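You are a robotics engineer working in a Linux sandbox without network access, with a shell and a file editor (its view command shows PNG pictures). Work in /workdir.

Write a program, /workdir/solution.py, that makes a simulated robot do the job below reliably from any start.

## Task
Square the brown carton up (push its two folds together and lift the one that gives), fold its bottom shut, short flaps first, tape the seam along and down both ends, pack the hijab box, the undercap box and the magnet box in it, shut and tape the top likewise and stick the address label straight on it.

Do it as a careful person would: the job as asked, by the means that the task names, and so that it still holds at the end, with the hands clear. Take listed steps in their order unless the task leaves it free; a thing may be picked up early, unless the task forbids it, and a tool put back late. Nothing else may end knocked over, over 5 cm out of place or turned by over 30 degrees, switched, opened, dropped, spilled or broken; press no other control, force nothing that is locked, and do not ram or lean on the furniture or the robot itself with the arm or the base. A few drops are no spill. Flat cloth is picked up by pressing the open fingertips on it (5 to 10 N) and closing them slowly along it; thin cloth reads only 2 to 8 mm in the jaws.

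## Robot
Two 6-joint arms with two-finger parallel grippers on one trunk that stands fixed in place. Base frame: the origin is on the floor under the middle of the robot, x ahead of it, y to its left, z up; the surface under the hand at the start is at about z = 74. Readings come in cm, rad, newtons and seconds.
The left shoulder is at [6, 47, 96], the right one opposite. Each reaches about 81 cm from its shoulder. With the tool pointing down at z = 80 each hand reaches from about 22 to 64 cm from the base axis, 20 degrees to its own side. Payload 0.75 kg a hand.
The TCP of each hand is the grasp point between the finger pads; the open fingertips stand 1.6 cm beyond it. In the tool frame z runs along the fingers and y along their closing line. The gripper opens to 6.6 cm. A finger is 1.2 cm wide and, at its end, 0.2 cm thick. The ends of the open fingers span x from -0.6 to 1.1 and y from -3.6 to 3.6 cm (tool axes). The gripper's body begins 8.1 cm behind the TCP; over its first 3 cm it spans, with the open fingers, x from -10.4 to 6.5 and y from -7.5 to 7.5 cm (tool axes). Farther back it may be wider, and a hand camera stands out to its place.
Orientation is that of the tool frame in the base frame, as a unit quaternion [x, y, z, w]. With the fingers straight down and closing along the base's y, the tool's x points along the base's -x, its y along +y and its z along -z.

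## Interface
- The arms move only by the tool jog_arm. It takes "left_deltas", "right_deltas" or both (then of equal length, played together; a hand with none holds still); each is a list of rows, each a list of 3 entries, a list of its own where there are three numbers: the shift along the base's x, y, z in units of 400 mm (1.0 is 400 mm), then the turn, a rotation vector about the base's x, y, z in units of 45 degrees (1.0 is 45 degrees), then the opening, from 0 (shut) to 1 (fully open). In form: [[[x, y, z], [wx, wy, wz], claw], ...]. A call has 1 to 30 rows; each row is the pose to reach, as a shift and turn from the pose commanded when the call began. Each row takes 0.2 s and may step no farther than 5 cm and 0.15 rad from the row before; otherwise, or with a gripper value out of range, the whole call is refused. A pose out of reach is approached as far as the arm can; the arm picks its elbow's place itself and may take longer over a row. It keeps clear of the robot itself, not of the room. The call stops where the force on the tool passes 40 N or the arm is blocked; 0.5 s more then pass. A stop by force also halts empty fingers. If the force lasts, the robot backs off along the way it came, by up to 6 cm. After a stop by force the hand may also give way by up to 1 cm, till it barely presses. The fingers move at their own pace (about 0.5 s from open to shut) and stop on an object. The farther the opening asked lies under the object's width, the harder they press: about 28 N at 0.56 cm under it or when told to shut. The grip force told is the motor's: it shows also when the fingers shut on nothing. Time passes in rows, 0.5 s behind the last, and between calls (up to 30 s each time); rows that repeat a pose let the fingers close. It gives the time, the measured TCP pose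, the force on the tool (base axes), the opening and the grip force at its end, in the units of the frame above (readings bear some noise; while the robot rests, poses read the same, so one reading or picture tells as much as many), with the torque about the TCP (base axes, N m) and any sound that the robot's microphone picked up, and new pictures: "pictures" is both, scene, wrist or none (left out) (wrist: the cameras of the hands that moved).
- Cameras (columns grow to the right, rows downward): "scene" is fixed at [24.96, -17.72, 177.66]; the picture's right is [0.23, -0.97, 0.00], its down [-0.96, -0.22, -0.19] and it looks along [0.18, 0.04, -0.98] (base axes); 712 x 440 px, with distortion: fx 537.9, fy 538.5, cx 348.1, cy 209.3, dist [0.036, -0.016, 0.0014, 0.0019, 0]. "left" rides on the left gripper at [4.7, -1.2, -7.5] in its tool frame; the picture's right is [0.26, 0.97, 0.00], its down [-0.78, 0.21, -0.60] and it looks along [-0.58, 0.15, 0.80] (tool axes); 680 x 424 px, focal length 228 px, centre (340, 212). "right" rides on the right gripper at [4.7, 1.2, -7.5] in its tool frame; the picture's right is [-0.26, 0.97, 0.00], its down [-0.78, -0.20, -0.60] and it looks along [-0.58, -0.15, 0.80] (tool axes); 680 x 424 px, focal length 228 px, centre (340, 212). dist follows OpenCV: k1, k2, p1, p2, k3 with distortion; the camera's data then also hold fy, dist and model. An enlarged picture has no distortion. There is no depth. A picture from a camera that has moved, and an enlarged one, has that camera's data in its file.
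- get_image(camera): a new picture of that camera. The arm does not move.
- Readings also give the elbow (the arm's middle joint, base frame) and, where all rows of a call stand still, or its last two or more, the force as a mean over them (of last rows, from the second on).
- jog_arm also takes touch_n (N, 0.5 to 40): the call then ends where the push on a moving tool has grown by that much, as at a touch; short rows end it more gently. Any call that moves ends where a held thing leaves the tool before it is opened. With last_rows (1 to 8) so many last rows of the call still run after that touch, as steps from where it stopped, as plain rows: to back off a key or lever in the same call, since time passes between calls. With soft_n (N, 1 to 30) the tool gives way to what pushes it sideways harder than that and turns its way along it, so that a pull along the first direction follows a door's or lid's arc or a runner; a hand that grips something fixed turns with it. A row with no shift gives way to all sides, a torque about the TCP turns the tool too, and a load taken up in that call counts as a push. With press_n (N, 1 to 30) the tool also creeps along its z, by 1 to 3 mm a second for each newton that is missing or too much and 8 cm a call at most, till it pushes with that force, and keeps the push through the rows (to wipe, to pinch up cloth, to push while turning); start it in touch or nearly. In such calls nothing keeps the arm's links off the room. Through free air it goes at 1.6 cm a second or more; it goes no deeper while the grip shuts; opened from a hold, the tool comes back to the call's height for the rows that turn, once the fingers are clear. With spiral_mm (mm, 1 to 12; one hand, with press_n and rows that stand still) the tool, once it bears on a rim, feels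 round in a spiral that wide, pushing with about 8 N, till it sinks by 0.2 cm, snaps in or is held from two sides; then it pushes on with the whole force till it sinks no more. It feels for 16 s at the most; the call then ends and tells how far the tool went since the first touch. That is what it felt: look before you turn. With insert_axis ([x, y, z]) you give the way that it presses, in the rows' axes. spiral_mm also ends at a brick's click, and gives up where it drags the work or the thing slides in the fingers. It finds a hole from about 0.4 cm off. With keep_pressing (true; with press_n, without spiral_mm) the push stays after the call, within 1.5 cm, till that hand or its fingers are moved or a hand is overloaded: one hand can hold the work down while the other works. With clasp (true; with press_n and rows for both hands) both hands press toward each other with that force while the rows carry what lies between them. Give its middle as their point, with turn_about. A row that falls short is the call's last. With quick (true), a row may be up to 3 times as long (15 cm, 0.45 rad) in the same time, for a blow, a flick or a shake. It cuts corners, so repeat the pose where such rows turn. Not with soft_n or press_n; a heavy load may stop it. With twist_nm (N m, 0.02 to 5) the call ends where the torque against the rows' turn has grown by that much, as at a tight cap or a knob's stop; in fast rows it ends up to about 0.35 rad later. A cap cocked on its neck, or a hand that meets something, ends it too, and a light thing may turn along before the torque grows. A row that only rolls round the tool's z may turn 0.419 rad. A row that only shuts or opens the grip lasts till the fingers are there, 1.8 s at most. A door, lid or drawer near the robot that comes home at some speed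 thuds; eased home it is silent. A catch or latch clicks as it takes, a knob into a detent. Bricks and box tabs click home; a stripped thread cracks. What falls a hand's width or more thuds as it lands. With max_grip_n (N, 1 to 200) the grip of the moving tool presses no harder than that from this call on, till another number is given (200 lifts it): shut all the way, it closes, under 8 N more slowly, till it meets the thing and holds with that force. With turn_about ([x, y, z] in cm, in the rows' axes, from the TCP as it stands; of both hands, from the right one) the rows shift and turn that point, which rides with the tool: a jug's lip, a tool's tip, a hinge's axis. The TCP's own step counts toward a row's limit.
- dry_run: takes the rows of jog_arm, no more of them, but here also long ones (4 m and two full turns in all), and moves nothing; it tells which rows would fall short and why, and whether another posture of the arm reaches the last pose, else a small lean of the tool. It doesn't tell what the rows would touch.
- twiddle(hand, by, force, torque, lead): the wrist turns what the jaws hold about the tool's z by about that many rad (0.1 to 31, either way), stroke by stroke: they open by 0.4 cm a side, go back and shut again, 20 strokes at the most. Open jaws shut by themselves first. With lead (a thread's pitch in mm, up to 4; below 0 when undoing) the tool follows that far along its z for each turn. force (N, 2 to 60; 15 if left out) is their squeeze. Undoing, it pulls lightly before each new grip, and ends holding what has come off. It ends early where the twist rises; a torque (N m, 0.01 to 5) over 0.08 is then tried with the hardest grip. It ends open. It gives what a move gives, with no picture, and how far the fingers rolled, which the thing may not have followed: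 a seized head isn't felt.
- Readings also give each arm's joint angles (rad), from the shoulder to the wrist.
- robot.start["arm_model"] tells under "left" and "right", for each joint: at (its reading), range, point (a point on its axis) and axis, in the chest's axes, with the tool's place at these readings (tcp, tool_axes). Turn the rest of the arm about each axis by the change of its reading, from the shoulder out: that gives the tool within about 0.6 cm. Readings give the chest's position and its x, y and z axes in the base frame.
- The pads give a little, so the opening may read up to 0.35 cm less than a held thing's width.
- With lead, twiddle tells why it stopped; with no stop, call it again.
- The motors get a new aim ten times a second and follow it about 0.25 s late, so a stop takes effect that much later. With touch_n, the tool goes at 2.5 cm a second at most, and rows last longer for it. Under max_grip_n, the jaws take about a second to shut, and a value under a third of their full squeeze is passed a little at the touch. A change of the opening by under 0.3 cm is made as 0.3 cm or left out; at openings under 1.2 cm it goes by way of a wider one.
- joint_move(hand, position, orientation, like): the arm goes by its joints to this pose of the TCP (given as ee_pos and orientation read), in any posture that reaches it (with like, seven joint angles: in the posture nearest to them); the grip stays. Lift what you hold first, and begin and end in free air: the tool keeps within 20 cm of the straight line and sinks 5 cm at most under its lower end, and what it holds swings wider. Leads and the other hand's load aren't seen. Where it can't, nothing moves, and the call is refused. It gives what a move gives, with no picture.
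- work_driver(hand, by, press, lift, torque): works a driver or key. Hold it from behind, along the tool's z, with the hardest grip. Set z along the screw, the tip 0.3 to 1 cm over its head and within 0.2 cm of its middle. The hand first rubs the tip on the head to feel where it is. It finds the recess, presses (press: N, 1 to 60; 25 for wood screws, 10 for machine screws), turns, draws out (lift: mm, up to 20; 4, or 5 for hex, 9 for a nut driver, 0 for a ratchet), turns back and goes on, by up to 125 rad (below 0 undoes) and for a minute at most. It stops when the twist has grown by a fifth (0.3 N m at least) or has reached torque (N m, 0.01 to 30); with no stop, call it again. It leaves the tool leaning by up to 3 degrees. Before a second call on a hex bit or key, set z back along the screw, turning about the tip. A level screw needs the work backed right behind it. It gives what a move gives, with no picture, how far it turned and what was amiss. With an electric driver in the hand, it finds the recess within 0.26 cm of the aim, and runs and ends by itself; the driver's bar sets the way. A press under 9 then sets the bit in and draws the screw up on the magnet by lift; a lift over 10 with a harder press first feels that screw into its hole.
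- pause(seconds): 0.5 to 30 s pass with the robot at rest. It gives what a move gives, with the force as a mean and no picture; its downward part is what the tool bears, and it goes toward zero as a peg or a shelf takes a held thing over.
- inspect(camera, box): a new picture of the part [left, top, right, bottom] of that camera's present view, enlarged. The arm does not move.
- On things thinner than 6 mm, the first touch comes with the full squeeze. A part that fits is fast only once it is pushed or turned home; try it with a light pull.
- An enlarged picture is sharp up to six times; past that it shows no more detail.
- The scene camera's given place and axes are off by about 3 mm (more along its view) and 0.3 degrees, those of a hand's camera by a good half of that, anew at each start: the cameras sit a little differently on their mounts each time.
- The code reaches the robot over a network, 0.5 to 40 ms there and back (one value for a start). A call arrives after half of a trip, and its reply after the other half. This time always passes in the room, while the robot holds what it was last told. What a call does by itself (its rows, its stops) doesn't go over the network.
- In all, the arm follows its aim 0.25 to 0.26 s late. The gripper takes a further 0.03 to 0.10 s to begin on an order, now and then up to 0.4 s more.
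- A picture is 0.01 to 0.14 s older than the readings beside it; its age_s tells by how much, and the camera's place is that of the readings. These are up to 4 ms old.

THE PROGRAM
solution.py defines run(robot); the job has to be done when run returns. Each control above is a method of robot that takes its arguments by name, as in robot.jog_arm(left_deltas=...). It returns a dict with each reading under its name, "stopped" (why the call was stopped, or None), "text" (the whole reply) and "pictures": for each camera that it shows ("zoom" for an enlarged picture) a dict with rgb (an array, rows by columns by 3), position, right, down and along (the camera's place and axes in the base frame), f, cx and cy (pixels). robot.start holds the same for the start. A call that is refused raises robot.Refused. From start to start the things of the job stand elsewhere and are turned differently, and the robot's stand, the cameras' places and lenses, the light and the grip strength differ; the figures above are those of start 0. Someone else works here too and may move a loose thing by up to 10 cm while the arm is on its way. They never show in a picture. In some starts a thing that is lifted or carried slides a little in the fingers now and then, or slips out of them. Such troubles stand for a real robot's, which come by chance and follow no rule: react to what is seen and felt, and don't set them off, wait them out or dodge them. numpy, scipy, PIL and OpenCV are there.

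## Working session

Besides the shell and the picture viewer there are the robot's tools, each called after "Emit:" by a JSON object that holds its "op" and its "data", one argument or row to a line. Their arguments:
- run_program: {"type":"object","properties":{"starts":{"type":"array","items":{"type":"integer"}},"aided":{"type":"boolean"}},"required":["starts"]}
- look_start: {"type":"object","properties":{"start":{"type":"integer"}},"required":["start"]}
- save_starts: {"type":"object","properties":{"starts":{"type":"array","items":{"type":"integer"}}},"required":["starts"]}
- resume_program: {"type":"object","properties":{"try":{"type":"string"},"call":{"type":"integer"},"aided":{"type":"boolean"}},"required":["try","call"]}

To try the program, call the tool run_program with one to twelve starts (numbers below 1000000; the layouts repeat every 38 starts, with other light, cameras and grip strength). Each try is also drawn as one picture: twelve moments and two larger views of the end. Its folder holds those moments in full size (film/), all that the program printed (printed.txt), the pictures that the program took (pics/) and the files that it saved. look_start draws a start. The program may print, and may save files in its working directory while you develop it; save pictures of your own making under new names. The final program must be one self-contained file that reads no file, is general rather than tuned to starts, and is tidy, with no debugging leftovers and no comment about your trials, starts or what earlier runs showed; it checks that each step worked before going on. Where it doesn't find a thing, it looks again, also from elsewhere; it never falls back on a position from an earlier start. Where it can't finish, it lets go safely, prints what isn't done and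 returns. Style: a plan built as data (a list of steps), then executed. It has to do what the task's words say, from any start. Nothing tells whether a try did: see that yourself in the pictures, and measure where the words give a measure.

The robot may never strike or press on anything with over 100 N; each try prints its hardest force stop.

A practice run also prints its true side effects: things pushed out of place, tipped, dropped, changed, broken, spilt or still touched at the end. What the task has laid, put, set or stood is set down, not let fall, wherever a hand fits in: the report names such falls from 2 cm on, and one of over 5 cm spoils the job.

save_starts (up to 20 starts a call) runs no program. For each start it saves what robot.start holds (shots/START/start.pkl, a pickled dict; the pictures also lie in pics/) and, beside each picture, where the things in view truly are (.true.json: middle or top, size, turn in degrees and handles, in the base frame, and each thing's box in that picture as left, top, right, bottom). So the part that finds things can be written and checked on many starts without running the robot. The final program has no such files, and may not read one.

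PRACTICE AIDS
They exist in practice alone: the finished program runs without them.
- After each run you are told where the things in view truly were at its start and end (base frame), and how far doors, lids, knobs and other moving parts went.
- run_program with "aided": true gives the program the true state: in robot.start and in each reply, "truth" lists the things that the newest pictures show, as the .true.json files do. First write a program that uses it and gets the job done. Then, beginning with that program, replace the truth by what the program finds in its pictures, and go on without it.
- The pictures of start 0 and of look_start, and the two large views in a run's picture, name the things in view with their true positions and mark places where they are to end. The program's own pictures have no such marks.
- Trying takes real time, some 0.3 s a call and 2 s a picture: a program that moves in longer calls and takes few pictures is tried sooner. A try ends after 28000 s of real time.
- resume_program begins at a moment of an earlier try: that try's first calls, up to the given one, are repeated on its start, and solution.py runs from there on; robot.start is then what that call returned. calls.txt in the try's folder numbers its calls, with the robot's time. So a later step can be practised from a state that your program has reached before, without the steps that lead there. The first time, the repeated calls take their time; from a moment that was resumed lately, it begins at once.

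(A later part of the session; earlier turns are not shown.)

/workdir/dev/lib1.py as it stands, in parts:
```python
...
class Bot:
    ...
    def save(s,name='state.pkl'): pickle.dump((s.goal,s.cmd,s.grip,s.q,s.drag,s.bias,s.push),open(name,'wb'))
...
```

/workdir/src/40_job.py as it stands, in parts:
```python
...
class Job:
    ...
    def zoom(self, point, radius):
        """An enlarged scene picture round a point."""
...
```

```bash
cd /workdir; for r in 16 21 22 23; do ls runs/163_start$r/pics | grep -E "png" | tail -22 | tr '\n' ' '; echo; done; cat dev/mont.py; grep -l "snap" runs/15[3-9]*/log.txt | while read f; do echo $f; grep -E "^ +go .*snap" $f | cut -c1-110; done
```

```text
474_zoom.png 476_scene.png 481_right.png 487_right.png 490_scene.png 497_right.png 499_zoom.png 535_right.png 544_zoom.png 545_zoom.png 546_zoom.png 547_zoom.png 548_zoom.png 550_scene.png 555_right.png 561_right.png 564_scene.png 571_right.png 573_zoom.png 617_right.png 626_zoom.png 627_zoom.png 
573_scene.png 587_zoom.png 589_scene.png 593_right.png 599_right.png 602_scene.png 609_right.png 611_zoom.png 648_right.png 657_zoom.png 658_zoom.png 661_left.png 662_right.png 664_scene.png 666_zoom.png 667_scene.png 673_scene.png 679_scene.png 682_zoom.png 685_zoom.png 721_zoom.png 722_zoom.png 
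531_zoom.png 533_scene.png 542_zoom.png 544_scene.png 549_right.png 555_right.png 558_scene.png 565_right.png 567_zoom.png 601_right.png 610_zoom.png 611_zoom.png 614_left.png 615_right.png 617_scene.png 619_zoom.png 620_scene.png 625_scene.png 635_scene.png 638_zoom.png 683_zoom.png 684_zoom.png 
658_scene.png 662_right.png 668_right.png 674_scene.png 678_right.png 684_right.png 687_scene.png 693_right.png 695_zoom.png 728_right.png 737_zoom.png 738_zoom.png 741_left.png 742_right.png 744_scene.png 746_zoom.png 748_scene.png 754_scene.png 760_scene.png 763_zoom.png 807_zoom.png 808_zoom.png 
#!/usr/bin/env python3
"""mont.py RUN [cols] [scale] [pattern|a:b ...] -> v/a.png"""
import sys,glob,os
from PIL import Image, ImageDraw
run=sys.argv[1]
ds=sorted(glob.glob('/workdir/runs/*'))
d=ds[-1] if run=='last' else [x for x in ds if os.path.basename(x).startswith(run)][0]
cols=int(sys.argv[2]) if len(sys.argv)>2 else 3
sc=float(sys.argv[3]) if len(sys.argv)>3 else 1
fs=[f for f in sorted(glob.glob(d+'/pics/*.png')) if not os.path.basename(f).startswith('000')]
if len(sys.argv)>4:
    o=[]
    for a in sys.argv[4:]:
        if ':' in a: o+=fs[slice(*[int(x) if x else None for x in a.split(':')])]
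        elif a.lstrip('-').isdigit(): o.append(fs[int(a)])
        else: o+=sorted(glob.glob(d+'/'+a))
    fs=o
w,h=int(712*sc),int(443*sc)
W=Image.new('RGB',(w*cols,h*((len(fs)+cols-1)//cols)))
for i,f in enumerate(fs):
    im=Image.open(f).convert('RGB'); k=min(w/im.width,h/im.height); im=im.resize((int(im.width*k),int(im.height*k)),Image.LANCZOS)
    ImageDraw.Draw(im).text((3,3),os.path.basename(f),fill=(255,255,0)); W.paste(im,((i%cols)*w,(i//cols)*h))
W.save('/workdir/v/a.png'); print(d,len(fs))
runs/153_start11/log.txt
   go 290 [-12.5, 0.0, -2.1] 56 3.8 at [-12.5, 0.4, -3.3] lead [0.0, -0.7, -1.6] pt [0.3, 2.6, -0.6] F [-4.2, 
   go 536 [12.5, 0.0, -3.2] -32 4.1 at [12.2, 0.3, -3.0] lead [0.0, -0.2, 0.1] pt [0.5, -0.8, -0.4] F [4.4, 1.
   go 563 [-12.5, 0.0, -4.8] 39 3.4 at [-12.7, -0.2, -4.7] lead [0.0, -0.9, -1.1] pt [0.1, 2.3, -0.8] F [-8.3,
runs/153_start12/log.txt
   go 357 [-12.5, 0.0, -4.2] 46 3.4 at [-12.3, 0.2, -3.7] lead [0.0, -0.7, -1.2] pt [-1.1, 1.9, -0.7] F [-7.8,
runs/153_start17/log.txt
   go 363 [-12.5, 0.0, -4.2] 46 3.4 at [-12.4, 0.1, -3.8] lead [0.0, -0.7, -1.2] pt [-0.4, 2.8, -0.9] F [-7.2,
   go 679 [-12.5, 0.0, -4.2] 46 3.4 at [-12.5, -0.0, -3.9] lead [0.0, -0.7, -0.7] pt [-0.5, 2.7, -1.1] F [-6.3
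runs/153_start31/log.txt
   go 313 [-12.5, 0.0, -4.8] 39 3.4 at [-11.8, 0.2, -4.2] lead [0.0, -1.0, -1.4] pt [-0.1, 2.3, -0.6] F [-8.1,
   go 584 [12.5, 0.0, -5.0] -32 3.5 at [12.8, 0.0, -4.8] lead [0.0, -0.3, 0.0] pt [0.2, 0.0, -0.5] F [4.7, 0.6
   go 609 [-12.5, 0.0, -4.8] 39 3.4 at [-11.7, -0.1, -4.6] lead [0.0, -0.7, -1.0] pt [0.0, 2.0, -0.6] F [-7.0,
runs/153_start5/log.txt
   go 335 [-12.5, 0.0, -4.2] 46 3.4 at [-12.5, 0.2, -3.7] lead [0.0, -0.6, -1.1] pt [-0.3, 2.5, -0.3] F [-7.8,
runs/159_start18/log.txt
   go 301 [-12.5, 0.0, -4.8] 39 3.4 at [-12.6, 0.0, -4.3] lead [0.0, -0.9, -1.1] pt [0.1, 2.2, -0.9] F [-7.9, 
   go 586 [-12.5, 0.0, -4.8] 39 3.4 at [-13.0, 0.0, -4.5] lead [0.0, -0.7, -1.0] pt [0.0, 2.1, -1.0] F [-7.3, 
runs/159_start19/log.txt
   go 289 [-12.5, 0.0, -4.2] 46 3.4 at [-10.9, 0.1, -3.5] lead [0.0, -0.8, -1.0] pt [-0.8, 3.0, -0.4] F [-5.6,
   go 533 [12.5, 0.0, -3.2] -32 3.9 at [12.4, 0.3, -3.0] lead [0.0, -0.3, 0.0] pt [-0.0, -0.4, 0.1] F [4.3, 1.
   go 557 [-12.5, 0.0, -4.2] 46 3.4 at [-12.3, -0.0, -3.8] lead [0.0, -0.7, -0.8] pt [-0.7, 2.5, -0.5] F [-7.9
runs/159_start20/log.txt
   go 319 [-12.5, 0.0, -4.8] 39 3.4 at [-11.7, 0.1, -4.2] lead [0.0, -0.8, -1.2] pt [-0.1, 1.8, -0.9] F [-6.8,
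   go 629 [12.5, 0.0, -3.2] -32 4.1 at [12.4, 0.0, -3.0] lead [0.0, -0.4, 0.0] pt [0.1, -1.3, -0.6] F [4.4, 1.
   go 654 [-12.5, 0.0, -4.8] 39 3.4 at [-12.5, 0.1, -4.6] lead [0.0, -0.7, -0.9] pt [-0.1, 1.5, -0.9] F [-6.5,
```

```bash
cd /workdir; python - <<'E'
from PIL import Image, ImageDraw
import glob
fs=['runs/163_start21/pics/662_right.png','runs/163_start22/pics/615_right.png','runs/163_start23/pics/742_right.png','runs/163_start16/pics/626_zoom.png']
z=sorted(glob.glob('runs/163_start16/pics/*zoom.png')); print([f[-12:-9] for f in z][-22:])
fs[3]=[f for f in z if int(f[-12:-9])>365][2]
W=Image.new('RGB',(1400,870))
for i,f in enumerate(fs):
    im=Image.open(f).convert('RGB')
    if i<3: im=im.crop((170,40,510,252))
    im=im.resize((700,435),Image.LANCZOS); ImageDraw.Draw(im).text((3,3),f,fill=(255,255,0)); W.paste(im,(i%2*700,i//2*435))
W.save('v/a.png')
E
```

```text
['330', '378', '379', '380', '381', '382', '407', '454', '455', '456', '457', '458', '474', '499', '544', '545', '546', '547', '548', '573', '626', '627']
```

View /workdir/v/a.png

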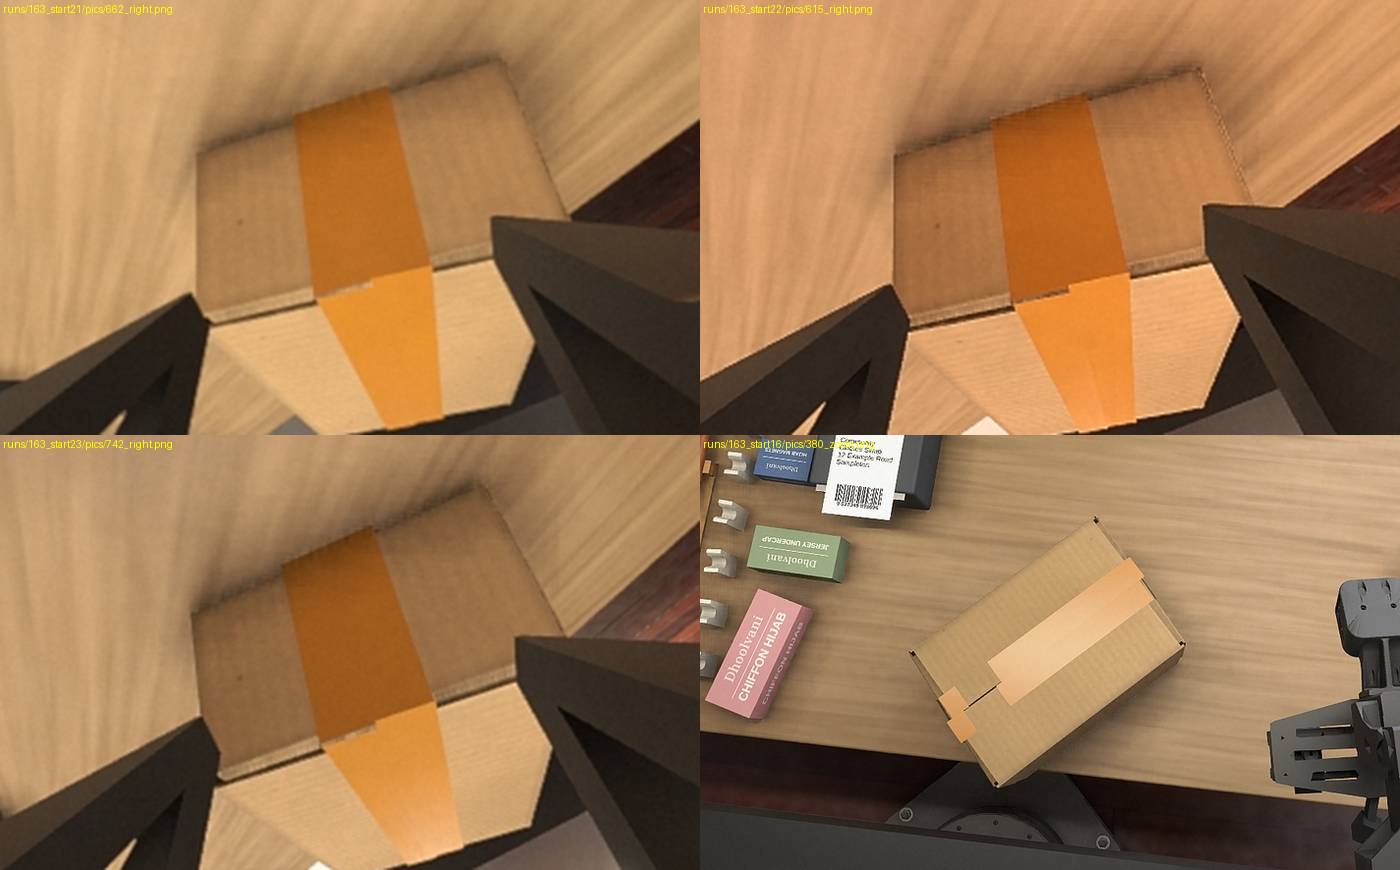

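```bash
cd /workdir; ./lg 163_start16 150 | sed -n '/call 346/,$p' | grep -E "go .* 3 [0-9.]+ at \[-|tape \[|XX|snap|TRUE \(\[" | cut -c1-135 | head -50; ./lg 163_start21 150 | grep -E "go .* 3 [0-9.]+ at |TRUE \(\[" | cut -c1-135 | head -12; cat /tmp/t31.txt
```

```text
XX call 346 Trouble(the tape does not cover the seam and both ends) tape_seam:2291
   tape [##....################ #.#..#################]
   sight was [15.6 0.4 1.1] now [15.6 1.1 1.1] TRUE ([14.9 1.1 0.8] -34 5)
   go 393 [-3 -0.1 1.2] 3 8.9 at [-2.9 -0.5 1.1] lead [-2.5 0.2 0] pt [0.1 0.6 0.7] F [0.8 -0.4 8.2] pry 0  
   go 394 [-6.1 -0.2 1.2] 3 7.7 at [-6.1 -0.6 1.2] lead [-2.5 0.2 0] pt [0.1 0.6 0.6] F [1 -1.2 8.1] pry 0  
   go 395 [-9.1 -0.3 1.2] 3 7.3 at [-9.2 -0.6 1.2] lead [-2.5 0.2 0] pt [0.1 0.6 0.6] F [0.9 -1.1 8.7] pry 0  
   !! call 397  heard: snap
   go 397 [-13.3 0 2] 50 0 at [-11.8 0.4 3.3] lead [0 0 0] pt [0.1 0.6 0.6] F [-0.9 1.2 1.9] pry 0  heard: snap
   !! call 403  heard: snap
   go 403 [-12.5 0 -4.2] 46 3.4 at [-11.6 0.2 -3.9] lead [0 -0.9 -1.3] pt [-0.6 3 -0.1] F [-5.9 -0.2 4.8] pry -7  heard: snap
   tape [##....################ #.#..#################]
XX call 420 Trouble(the tape does not cover the seam and both ends) tape_seam:2291
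   tape [##....################ #.#..#################]
   sight was [15.6 0.2 0.9] now [15.6 1 0.9] TRUE ([15 1.4 0.7] -33 5)
   go 481 [0 0 1.2] 3 7.6 at [-0 -0.7 1.2] lead [-2.5 0.5 0] pt [0.9 0.6 0.3] F [0.8 -0.3 7.1] pry 0  heard: rip
   go 482 [-3 -0.1 1.2] 3 8.1 at [-3 -0.3 1.1] lead [-2.5 0.5 0] pt [0.9 0.6 0.3] F [0.8 -0.4 8.3] pry 0  
   go 483 [-6.1 -0.2 1.2] 3 7 at [-6.2 -0.2 1.2] lead [-2.5 0.5 0] pt [0.9 0.6 0.3] F [0.9 -1.2 8.4] pry 0  
   go 484 [-9.1 -0.3 1.2] 3 6.2 at [-9.3 -0.1 1.2] lead [-2.4 0.5 0] pt [0.9 0.6 0.3] F [0.8 -0.7 7.8] pry 0  
   !! call 486  heard: snap
   go 486 [-13.3 0 2] 50 0 at [-11.8 0.3 3.4] lead [0 0 0] pt [0.9 0.6 0.3] F [-0.6 0.5 2.2] pry 0  heard: snap
   !! call 492  heard: snap
   go 492 [-12.5 0 -4.2] 46 3.4 at [-11.7 0.1 -3.9] lead [0 -0.8 -1.2] pt [0.2 3.1 -0.4] F [-6 -0.4 5] pry -7  heard: snap
   tape [##....################ #.#..#################]
XX call 509 Trouble(the tape does not cover the seam and both ends) tape_seam:2291
   tape [##....################ #.#..#################]
   sight was [15.7 0.3 1] now [15.7 1.2 1] TRUE ([15.1 1.7 0.7] -33 6)
   go 565 [-3 -0.1 1.2] 3 8.1 at [-3.1 -0.9 1.2] lead [-2.5 0.3 0] pt [0.5 0.6 -0.1] F [0.7 -0.8 8.5] pry 0  heard: rip
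   go 566 [-6.1 -0.2 1.2] 3 7.2 at [-6 -0.6 1.1] lead [-2.5 0.3 0] pt [0.5 0.6 -0.1] F [0.8 -0.4 7.5] pry 0  heard: rip
   go 567 [-9.1 -0.3 1.2] 3 6.8 at [-9.1 -0.5 1.2] lead [-2.5 0.3 0] pt [0.5 0.6 -0.1] F [0.8 -1.4 10.2] pry 0  
   !! call 573  heard: snap rip
   go 573 [-12.5 0 -2.1] 56 3.8 at [-12.4 0.4 -2.5] lead [0 -0.5 -1.6] pt [0.3 1.7 -0.3] F [-5.8 -0.1 3.2] pry -3  heard: snap rip
   !! call 575  heard: snap
   tape [##....################ #....#################]
XX call 590 Trouble(the tape does not cover the seam and both ends) tape_seam:2291
   look_closely undercap box [31.7 23.1 87.4] exp [31.7 23.2 91.5] TRUE ([31.3 23.5 75.7] -89 0)
   look_closely magnet box [44.7 25.1 58.6] exp [44.9 25.4 63] TRUE ([44.5 25.6 75.3] -117 0)
   look_closely hijab box [49.1 5.8 -10.7] exp [49.3 6.2 -6.8] TRUE ([48.9 6.4 75.9] -7 0)
   sight was [15.2 -0.2 1] now [15.2 -1.4 1] TRUE ([15.8 -0.8 0.7] -33 -2)
   go 308 [8.3 0.6 1.2] 3 6.5 at [8.8 0.5 1.8] lead [-0.5 0.5 0] pt [0 -0.5 -0.6] F [0.1 -0.5 8.5] pry 0  heard: rip
   go 309 [5.5 0.3 1.2] 3 8.5 at [6.4 -0.3 1.2] lead [-0.8 0.5 0] pt [0.4 -0.4 -0.2] F [0.5 0.1 7.2] pry 0  heard: rip
   go 310 [2.8 0.1 1.2] 3 8.9 at [3.4 -0.5 1.2] lead [-1.4 0.5 0] pt [0.4 -0.4 -0.2] F [0.6 -0 6.9] pry 0  heard: rip
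   go 315 [0 0 1.2] 3 9.4 at [0.2 -0.7 1.2] lead [-1.8 0.5 0] pt [0.4 -0.4 -0.2] F [0.7 0.5 5.9] pry 0  heard: rip
   go 316 [-3 -0.1 1.2] 3 10.8 at [-2.5 -0.3 1.1] lead [-1.9 0.5 0] pt [0.4 -0.4 -0.2] F [0.9 0.2 7.2] pry 0  heard: rip
   go 317 [-6.1 -0.2 1.2] 3 10.8 at [-6 -0.2 1.2] lead [-2.2 0.5 0] pt [0.3 -0.4 -0.3] F [0.9 0.7 6.3] pry 0  heard: rip
   go 318 [-9.1 -0.3 1.2] 3 11.2 at [-9.1 -0.4 1.2] lead [-2.3 0.5 0] pt [0.3 -0.4 -0.3] F [1 1.1 4.4] pry 0  heard: rip
   go 319 [-9.1 -0.3 1.2] 3 11.2 at [-9.1 -0.4 1.2] lead [-2.3 0.5 0] pt [0.3 -0.4 -0.3] F [1 1 4.6] pry 0  
 0 sq -17 nudge h [-0.  5.] | -8 -16 of [-10, -13, -16, -7] m28  h15  u0  22.9s
 1 sq -6 | -4 -4 of [-4] h0  u15  m15  13.7s
 2 sq -14 | -4 -10 of [-10, -13, -16, -7, -4] u0  h28  m0  8.3s
 3 sq -16 | -4 -10 of [-10, -13, -16, -7, -4] h0  m0  u28  6.7s
 4 sq -13 | -4 -10 of [-10, -13, -16, -7, -4] h0  m15  14.1s
```

```bash
cd /workdir; cat /tmp/t31.txt | tail -50; ls; wc -l src/*.py; ps aux | grep python | head
```

```text
 0 sq -17 nudge h [-0.  5.] | -8 -16 of [-10, -13, -16, -7] m28  h15  u0  22.9s
 1 sq -6 | -4 -4 of [-4] h0  u15  m15  13.7s
 2 sq -14 | -4 -10 of [-10, -13, -16, -7, -4] u0  h28  m0  8.3s
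 3 sq -16 | -4 -10 of [-10, -13, -16, -7, -4] h0  m0  u28  6.7s
 4 sq -13 | -4 -10 of [-10, -13, -16, -7, -4] h0  m15  14.1s
 5 sq -13 | -4 -10 of [-10, -13, -16, -7, -4] h0  19.4s
 6 sq -17 | -4 -10 of [-10, -13, -16, -7, -4] m0  h28  u15  9.5s
 7 sq -13 | -4 -10 of [-10, -13, -16, -7, -4] h0  u0  12.7s
 8 sq -8 | -4 -7 of [-7, -4] h0  m0  11.0s
build.py
dev
gl
lg
pics
runs
shots
sm
solution.py
src
src_bak1
src_bak10
src_bak11
src_bak12
src_bak2
src_bak3
src_bak4
src_bak5
src_bak6
src_bak7
src_bak8
src_bak9
start0
v
   119 src/10_geometry.py
   479 src/20_arms.py
   290 src/30_sight.py
   172 src/35_things.py
   293 src/40_job.py
   576 src/50_carton.py
   356 src/60_tape.py
   198 src/70_parking.py
   227 src/75_boxes.py
   126 src/80_label.py
    78 src/90_plan.py
  2914 total
agent    25944  0.0  0.0   4320  2672 ?        S    13:56   0:00 grep python
```

```bash
cd /workdir; cat src/60_tape.py
```

```text
# --------------------------------------------------------------------------------------------
# Taping
# --------------------------------------------------------------------------------------------

# The right hand's pose in the gun's axes as it takes the handle. Friction alone does not keep the
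# heavy head up, so the gun is let tip between the fingers until its handle rests against the hand.
GUN_GRASP = Pose(vec(-3.4, -1.8, 2.3), lean(X, 7, 180))
GUN_HOLD = Pose(vec(-3.95, -1.8, 1.75), lean(X, 49, 180))
GUN_TOE = vec(16, 0, 0)
LOOSE_GRIP, FULL_GRIP = 10, 200
GUN_WEIGHT = 4.5
GUN_EXTENT = np.array([(along, across, up) for up in (0, 2 * GUN_MIDDLE) for along, across in
                       ((-15.5, -1.8), (-9, -1.8), (0, 5), (8, 5.5), (16, 0), (16, -6.5), (8, -6.5))])
ROLLER_RADIUS = 1.2
TAPE_WIDTH, TAIL = 4.8, 5.0

# The degrees by which the handle has twisted for each cm that it has forced the fingers apart.
PRYING = 35


def taping_place(job):
    return Place(max(37.0, job.room.edge + 7), -15.5, -47)


def tipping_path(place, slid=ZERO):
    """The right hand's way from the lying gun's handle up, with the gun's head left on the table.

    The gun is turned a little about the handle if the wrist needs that.
    """
    def path(twist):
        handle, axes = place.world(GUN_GRASP.p + slid), turn(Z, twist) @ place.axes
        spoke = GUN_GRASP.p + slid - GUN_TOE
        return [Pose(handle + axes @ (turn(Y, angle) @ spoke - spoke),
                     axes @ turn(Y, -min(13, angle / 2)) @ GUN_GRASP.R) for angle in range(0, 43, 7)]

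    return max(map(path, (0, 3.5, -3.5, 7, -7)), key=lambda poses: min(0.0, best_posture('right', poses)[1]))


def holds_gun(job):
    return 1.5 < job.right.opening < 4.0


def note_gun_hold(job, hold):
    job.gun_hold = hold
    roller, centre, extent = ((points - hold.p) @ hold.R for points in
                              (GUN_ROLLER, vec(2, 0, GUN_MIDDLE), GUN_EXTENT))
    job.right.carry(roller, GUN_WEIGHT, centre, extent)


def seen_gun_hold(view, pose):
    """The TCP's pose in the gun's axes for which handle and hub cover most red and least else, or None."""
    handle = np.vstack([slab((-10, -1.8), (-2.85, -0.75), GUN_MIDDLE + up) for up in (-1.3, 1.3)])
    red = ndimage.grey_closing(view.likeness(DEEP_RED)[::2, ::2], size=(9, 9)) - 0.5

    def merit(hold):
        mask = np.zeros(red.shape, np.uint8)
        for corners in (handle, lying_gun()[1]):
            pixels = np.clip(8 * view.project(seen_on(corners, hold, pose)), -1e5, 1e5)
            cv2.fillConvexPoly(mask, cv2.convexHull(pixels.astype(np.int32)), 1, shift=4)
        return float(red[mask > 0].sum()) / red.size

    hold, score = best_hold(GUN_HOLD, merit, range(-4, 3), (-1, 0, 1), np.arange(-15, 46, 7.5))
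    return hold if score > 0.008 else None


def gun_sits_well(job, slide=1.3, swing=9):
    """Looks how the gun sits between the fingers. Tells whether it can be worked with like that."""
    hold = seen_gun_hold(job.wrist_view(job.right), job.right.pose) or job.gun_hold
    log('   gun hold', hold is not job.gun_hold, rnd(hold.p - GUN_HOLD.p), rnd(np.degrees(rotvec(hold.R @ GUN_HOLD.R.T))[1]), job.right.opening)
    note_gun_hold(job, hold)
    return holds_gun(job) and same_hold(hold, GUN_HOLD, slide, swing)


def take_gun(job):
    body, arm = job.body, job.right
    for _ in range(5):
        find_gun(job)
        path = tipping_path(job.gun)
        body.reach(arm, moved(path[0], 14 * Z)._replace(grip=0.9), *path)
        body.shift(arm, -7 * Z)
        body.settle(arm)
        seen = fit_gun(job.wrist_view(arm), job.gun, 2, 6)
        if seen and seen.near(job.gun, 1.5, 5, 360):
            body.go(arm, path[0], speed=1.5)
            body.settle(arm)
            body.go(arm, Pose(grip=0), hold=14, max_grip_n=LOOSE_GRIP)
            note_gun_hold(job, GUN_HOLD)
            job.gun_home = job.gun_home or job.gun
            body.go(arm, *path, speed=1, hold=3, may_stop=True)
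            body.go(arm, Pose(), hold=3, max_grip_n=FULL_GRIP)
            if gun_sits_well(job):
                body.shift(arm, 9 * Z - 6 * X, speed=2)
                return
            if not holds_gun(job):
                leave_gun(job)
            elif job.gun.near(job.gun_home, 3, 15, 360):
                lay_gun_down(job, job.gun)
            else:
                body.shift(arm, 5 * Z, speed=1.5)
                put_gun_back(job)
        else:
            body.shift(arm, 10 * Z)
    raise Trouble('the tape gun does not come up')


def lay_gun_down(job, place):
    """Sets the gun's head on the table, lets it swing flat between the fingers and lets go."""
    body, arm = job.body, job.right
    path = tipping_path(place, job.gun_hold.p - GUN_HOLD.p)[::-1]
    body.go(arm, *path[:3], speed=1, may_stop=True)
    body.go(arm, *path[3:], speed=1, may_stop=True, max_grip_n=LOOSE_GRIP)
    job.gun = place
    leave_gun(job)


def leave_gun(job):
    body, arm = job.body, job.right
    arm.empty()
    job.gun_hold = None
    body.go(arm, arm.pose, Pose(grip=0.9), hold=2, max_grip_n=FULL_GRIP)
    body.go(arm, moved(arm.goal, -8 * arm.goal.R[:, 2]), moved(arm.goal, 20 * Z))


def put_gun_back(job):
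    """Lays the gun down where it was taken from."""
    body, arm, path = job.body, job.right, tipping_path(job.gun_home)[::-1]
    body.reach(arm, moved(path[0], 9 * Z - 6 * X), *path)
    gun_sits_well(job)
    body.go(arm, moved(path[0], 2 * Z), speed=2)
    body.settle(arm)
    lay_gun_down(job, job.gun_home)


def tidy_gun_away(job):
    """Sees to it that the gun lies where it was taken from."""
    for _ in range(3):
        find_gun(job)
        if job.gun.near(job.gun_home, 3, 15, 360):
            job.gun_home = None
            return
        take_gun(job)
        put_gun_back(job)
    raise Trouble('the tape gun is not back in its place')


class Roller:
    """The gun's roller, feeling its way over the carton.

    Points are in the carton's axes, from the middle of its top.
    """

    def __init__(self, job):
        self.job, self.arm, self.place, self.top = job, job.right, job.carton, job.rim + 0.2
        self.handle, self.twist, self.sense, self.cuts = self.arm.opening, 0.0, 1, 0
        self.take_face(X, 4.5)

    def take_face(self, normal, force):
        """Sets the face to roll on next, and the force to do that with."""
        self.normal, self.wanted, self.push, self.lead = normal, force, force - 1, ZERO

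    def pose(self, tilt, point, push=ZERO):
        """The pose that puts the roller at a point, with the gun upright and its top tilted ahead."""
        place = self.place
        axes = turn(place.u, 2) @ turn(place.n, -tilt) @ np.column_stack([-Z, place.u, -place.n])
        return self.arm.at(place.world(point + self.top * Z), axes @ self.job.gun_hold.R, 0,
                           place.axes @ push)

    def force(self):
        return self.arm.force(free=self.place.n) @ self.place.axes

    def note_twist(self):
        """Follows the handle as the load twists it between the fingers. The first wall twists it ahead."""
        pried = PRYING * max(0.0, self.arm.opening - self.handle)
        if self.normal[0] < 1 and pried < 1.2:
            self.sense = -1
        self.arm.point = turn(self.job.gun_hold.R[2], self.sense * pried - self.twist) @ self.arm.point
        self.twist = self.sense * pried

    def at(self):
        return self.place.local(self.arm.place()) - self.top * Z

    def learn(self, error):
        """Notes that the roller is farther than it was taken to be by that much."""
        self.arm.point = self.arm.point + self.place.axes @ error @ self.arm.pose.R

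    def go(self, tilt, point, push=ZERO):
        self.job.body.go(self.arm, self.pose(tilt, point + self.lead, push), speed=1.2, spin=0.06)
        self.cuts += self.job.body.heard.count('snap')
        if not holds_gun(self.job):
            raise Trouble('the tape gun has slipped out of the fingers')
        self.note_twist()
        return point - self.at()

    def hover(self, tilt, point):
        """Comes to a point in the air, against the pull of the tape."""
        for _ in range(4):
            off = self.go(tilt, point)
            self.lead = np.clip(self.lead + 0.8 * off, -2.5, 2.5)
            if norm(off) < 0.5:
                return

    def sight(self):
        """Learns how far aside the roller is from the tape that runs to it, as the scene camera shows it."""
        along, across, up = self.at()
        guess = self.place.shifted(along, across)
        band = plate(vec(-ROLLER_RADIUS, -TAPE_WIDTH / 2, self.top + up),
                     vec(-ROLLER_RADIUS, TAPE_WIDTH / 2, self.top + up), vec(4.7, 0, 3))
        rims = [band[[0, 1]], band[[1, 2]], band[[3, 0]]]
        seen, score = Edges(self.job.zoom(guess.at(2, 0, self.top), 9)).fit(rims, guess, 3, 3)
        log('   sight score', round(score, 2), rnd(guess.local(seen.at())), round(seen.yaw - guess.yaw, 1))
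        if score > 0.4:
            self.learn(guess.local(seen.at()) * Y)

    def press(self, tilt, point):
        """Rolls to a point on the face, and presses on it as hard as the fingers allow.

        The roller is steered toward the near side only: the other way, the gun would fold between the fingers.
        """
        normal, ahead, cuts = self.normal, np.cross(self.normal, Y), self.cuts
        self.lead = self.lead - (self.lead @ normal) * normal
        for _ in range(5):
            off, force = self.go(tilt, point, -self.push * normal), self.force() @ normal
            deep, give = off @ normal, self.arm.give(self.place.axes @ normal)
            self.lead = np.clip(self.lead + 0.6 * (off - deep * normal), -2.5, (2.5, self.lead[1], 2.5))
            self.lead -= min(0.0, self.lead @ ahead) * ahead
            bears = force > 0.45 * self.wanted or self.twist * normal[0] > 1
            if self.cuts > cuts:
                return
            if not bears:
                self.learn(0.6 * normal)
                continue
            missing = min(self.wanted - force, (6 - abs(self.twist)) / 2)
            self.learn(np.clip(deep, -0.6, 0.6) * normal)
            self.push = float(np.clip(self.push + missing - np.clip(deep, -0.6, 0.6) / give,
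                                      0.7 * self.wanted, 1.5 * self.wanted))
            if missing < 0.25 * self.wanted and norm(off) < 1.2:
                return
        if not bears:
            raise Trouble('the tape gun does not bear on the carton')
        if norm(off) > 2.5:
            raise Trouble('the tape gun is caught on the carton')


def easiest(hand, options):
    """The first of these paths that an arm follows easily, or else the easiest."""
    return max(options, key=lambda path: min(0.05, best_posture(hand, path)[1]))


def holding_paths(place, top):
    """The left hand's ways onto both long flaps near their end, and from there onto the far one."""
    def path(first, second):
        both, far = place.at(-6.5, 0, top), place.at(-3, 5.9, top)
        ahead, aside = lean(place.u, first), lean(heading(place.yaw - 55), second)
        return [tip_at(both + 12 * Z - 3 * place.u, ahead, 1), tip_at(both, ahead, 1),
                tip_at(both + 5 * Z - 3 * place.u, ahead, 0),
                tip_at(far + 5 * Z - 6 * place.u + 2 * place.n, aside, 0), tip_at(far, aside, 0)]

    return easiest('left', [path(*tilts) for tilts in ((45, 50), (30, 35), (30, 25), (20, 20))])


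def press_down(job, arm, pose, force):
    job.body.go(arm, moved(pose, 1.5 * Z)._replace(push=-4 * Z), speed=1.5)
    job.body.go(arm, pose._replace(push=-force * Z), speed=1)


def run_tape(job):
    """Holds the long flaps shut and draws one strip up one end, along the seam and down the other."""
    body, left, right, roller = job.body, job.left, job.right, Roller(job)
    holding, out = holding_paths(job.carton, roller.top), END + ROLLER_RADIUS
    body.reach(left, *holding)
    confirm_carton(job)
    body.go(left, moved(holding[1], 7.5 * Z))
    body.settle(left)
    press_down(job, left, holding[1], 10)
    body.reach(right, *(roller.pose(tilt, vec(along, 0, up)) for tilt, along, up in (
        (-32, out + 3, 5), (-32, out, -TAIL), (3, 8, 1.2), (3, -9, 1.2), (56, -out, 1.2), (32, -out, -TAIL))))
    if not gun_sits_well(job, 2.2, 14):
        raise Trouble('the tape gun has slid in the fingers')
    roller.hover(-32, vec(out + 3, 0, 1))
    roller.sight()
    roller.hover(-32, vec(out + 2.2, 0, -TAIL))
    for up in (-TAIL, -3.2, -1.4):
        roller.press(-32, vec(out, 0, up))
    roller.take_face(Z, 7.5)
    roller.go(-28, vec(out + 0.3, 0.3, 2.6))
    roller.hover(0, vec(END - 3, 0.6, 2.6))
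    for along, across in ((END - 3, 0.6), (5.5, 0.3), (2.8, 0.1)):
        roller.press(3, vec(along, across, ROLLER_RADIUS))
    body.go(left, moved(holding[1], Z)._replace(push=ZERO), *holding[2:4], moved(holding[4], 3 * Z))
    body.settle(left)
    press_down(job, left, holding[4], 10)
    for along in np.linspace(0, 2.2 - END, 4):
        roller.press(3, vec(along, along / 30, ROLLER_RADIUS))
    roller.take_face(-X, 4.8)
    roller.go(10, vec(1.2 - END, 0, 2.8))
    roller.go(50, vec(-out - 0.8, 0, 2))
    roller.hover(56, vec(-out - 0.9, 0, -2.1))
    cuts = roller.cuts
    for tilt, up in ((56, -2.1), (54, -3.3), (46, -4.2), (39, -4.8), (33, -5.4), (28, -6)):
        roller.press(tilt, vec(-out, 0, up))
        if roller.cuts > cuts:
            break
    roller.go(tilt, vec(-out - 2.5, 0, up))
    body.shift(right, 14 * Z, speed=2)
    body.go(left, moved(holding[4], Z)._replace(push=ZERO), moved(holding[3], 4 * Z))
    job.stand_clear(arms=[left])
    job.flaps = SHUT


def taped_share(view, place, line, beside):
    """The share of a line along which tape is seen, as far as beside to either side of it."""
    def colours(across):
        points = place.world(line + across * Y)
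        return np.stack([view.sample(view.log[..., channel], points) for channel in range(3)], axis=1)

    def covered(side):
        middle, bare = colours(side * beside), colours(side * 5.5)
        return (np.linalg.norm(middle - bare, axis=1) > 0.08) & (middle[:, 0] > bare[:, 0] - 0.3)

    log('   tape', [''.join('.#'[int(c)] for c in covered(side)) for side in (1, -1)])
    return min(covered(side).mean() for side in (1, -1))


def tape_down_ends(job):
    """Looks at both end walls with the hands' cameras. Tells whether tape runs down them."""
    place = job.carton

    def looking(side):
        ways = [heading(bearing(side * place.u) + swing) for swing in (0, 20, -20, 40, -40)]
        return easiest('left' if side > 0 else 'right', [
            [tip_at(place.at(-side * END, 0, job.rim + 5) - 7 * way, lean(way, 30), 1)] for way in ways])[0]

    job.body.travel([each_side(job, looking)])
    job.body.settle(job.left, job.right)
    return all(taped_share(job.wrist_view(arm), place,
                           np.linspace((along, 0, job.rim - 1.2), (along, 0, job.rim - 4), 10), 0) > 0.65
               for arm, along in ((job.left, -END), (job.right, END)))


def is_taped(job):
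    find_carton(job)
    seam = np.linspace((1 - END, 0, job.rim + 0.2), (END - 1, 0, job.rim + 0.2), 22)
    view = job.zoom(job.carton.at(up=job.rim), 15)
    return taped_share(view, job.carton, seam, 0.8) > 0.9 and tape_down_ends(job)


def tape_seam(job):
    if job.flaps == SHUT and is_taped(job):
        return
    job.flaps = AJAR
    shift_carton(job, taping_place(job), 1.5, 3)
    take_gun(job)
    run_tape(job)
    put_gun_back(job)
    if not is_taped(job):
        raise Trouble('the tape does not cover the seam and both ends')
```

```bash
cd /workdir; cat dev/r7.py; cat dev/r6.py; cat gl; ls runs | tail -20; cat build.py
```

```text
def run(robot):
    run_,idx,*more=open('/workdir/dev/which.txt').read().split(); idx=int(idx)
    job=load_job(robot,run_,f's{idx}'); n=int(more[0]) if more else 1
    def fn():
        job.zoom(job.carton.at(up=job.rim),17); P,a,_=truth_carton(job); c=job.carton
        log('   at',job.robot.calls,'L',rnd(c.local(job.left.place())),'push',rnd(job.left.goal.push@c.axes),'R',rnd(c.local(job.right.place())),'push',rnd(job.right.goal.push@c.axes),rnd(P),a)
    chop(job,fn,n); nosweep(job); globals()["save_job"]=lambda *a:None
    PLAN[idx]=PLAN[idx]._replace(tries=1)
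    go_on(job,idx,idx+1)
import os
def run(robot):
    run_,idx,*more=open('/workdir/dev/which.txt').read().split(); idx=int(idx)
    job=load_job(robot,run_,f's{idx}'); trace_roller(job,True)
    for a in job.body.arms: a.__dict__.setdefault('told_exactly',False)
    if not more: PLAN[idx]=PLAN[idx]._replace(tries=1)
    go_on(job,idx,int(more[0]) if more else idx+1)
#!/bin/bash
# gl run from to : compact roller trace
./lg $1 200 | grep "^   go" | awk -v a=$2 -v b=$3 '$2>=a && $2<=b' | cut -c7-170 | sed 's/ pt \[[^]]*\]//; s/ lead \[[^]]*\]//; s/heard: //; s/pry 0//; s/-0\b\([] ]\)/0\1/g'
159_start20
159_start37
159_start5
160_start5
161_start5
162_start5
163_start12
163_start16
163_start21
163_start22
163_start23
163_start24
163_start25
163_start37
164_start25
165_start25
166_start25
167_start37
168_start37
169_start37
#!/usr/bin/env python3
"""build.py final | dev FILE"""
import sys,glob
src='\n\n'.join(open(f).read().rstrip('\n')+'\n' for f in sorted(glob.glob('/workdir/src/[0-9]*.py')))
if sys.argv[1]=='dev':
    src+='\n\n'+open('/workdir/dev/harness.py').read()+'\n\n'+open(sys.argv[2]).read()
open('/workdir/solution.py','w').write(src); compile(src,'solution.py','exec'); print(len(src.split('\n')),'lines')
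```

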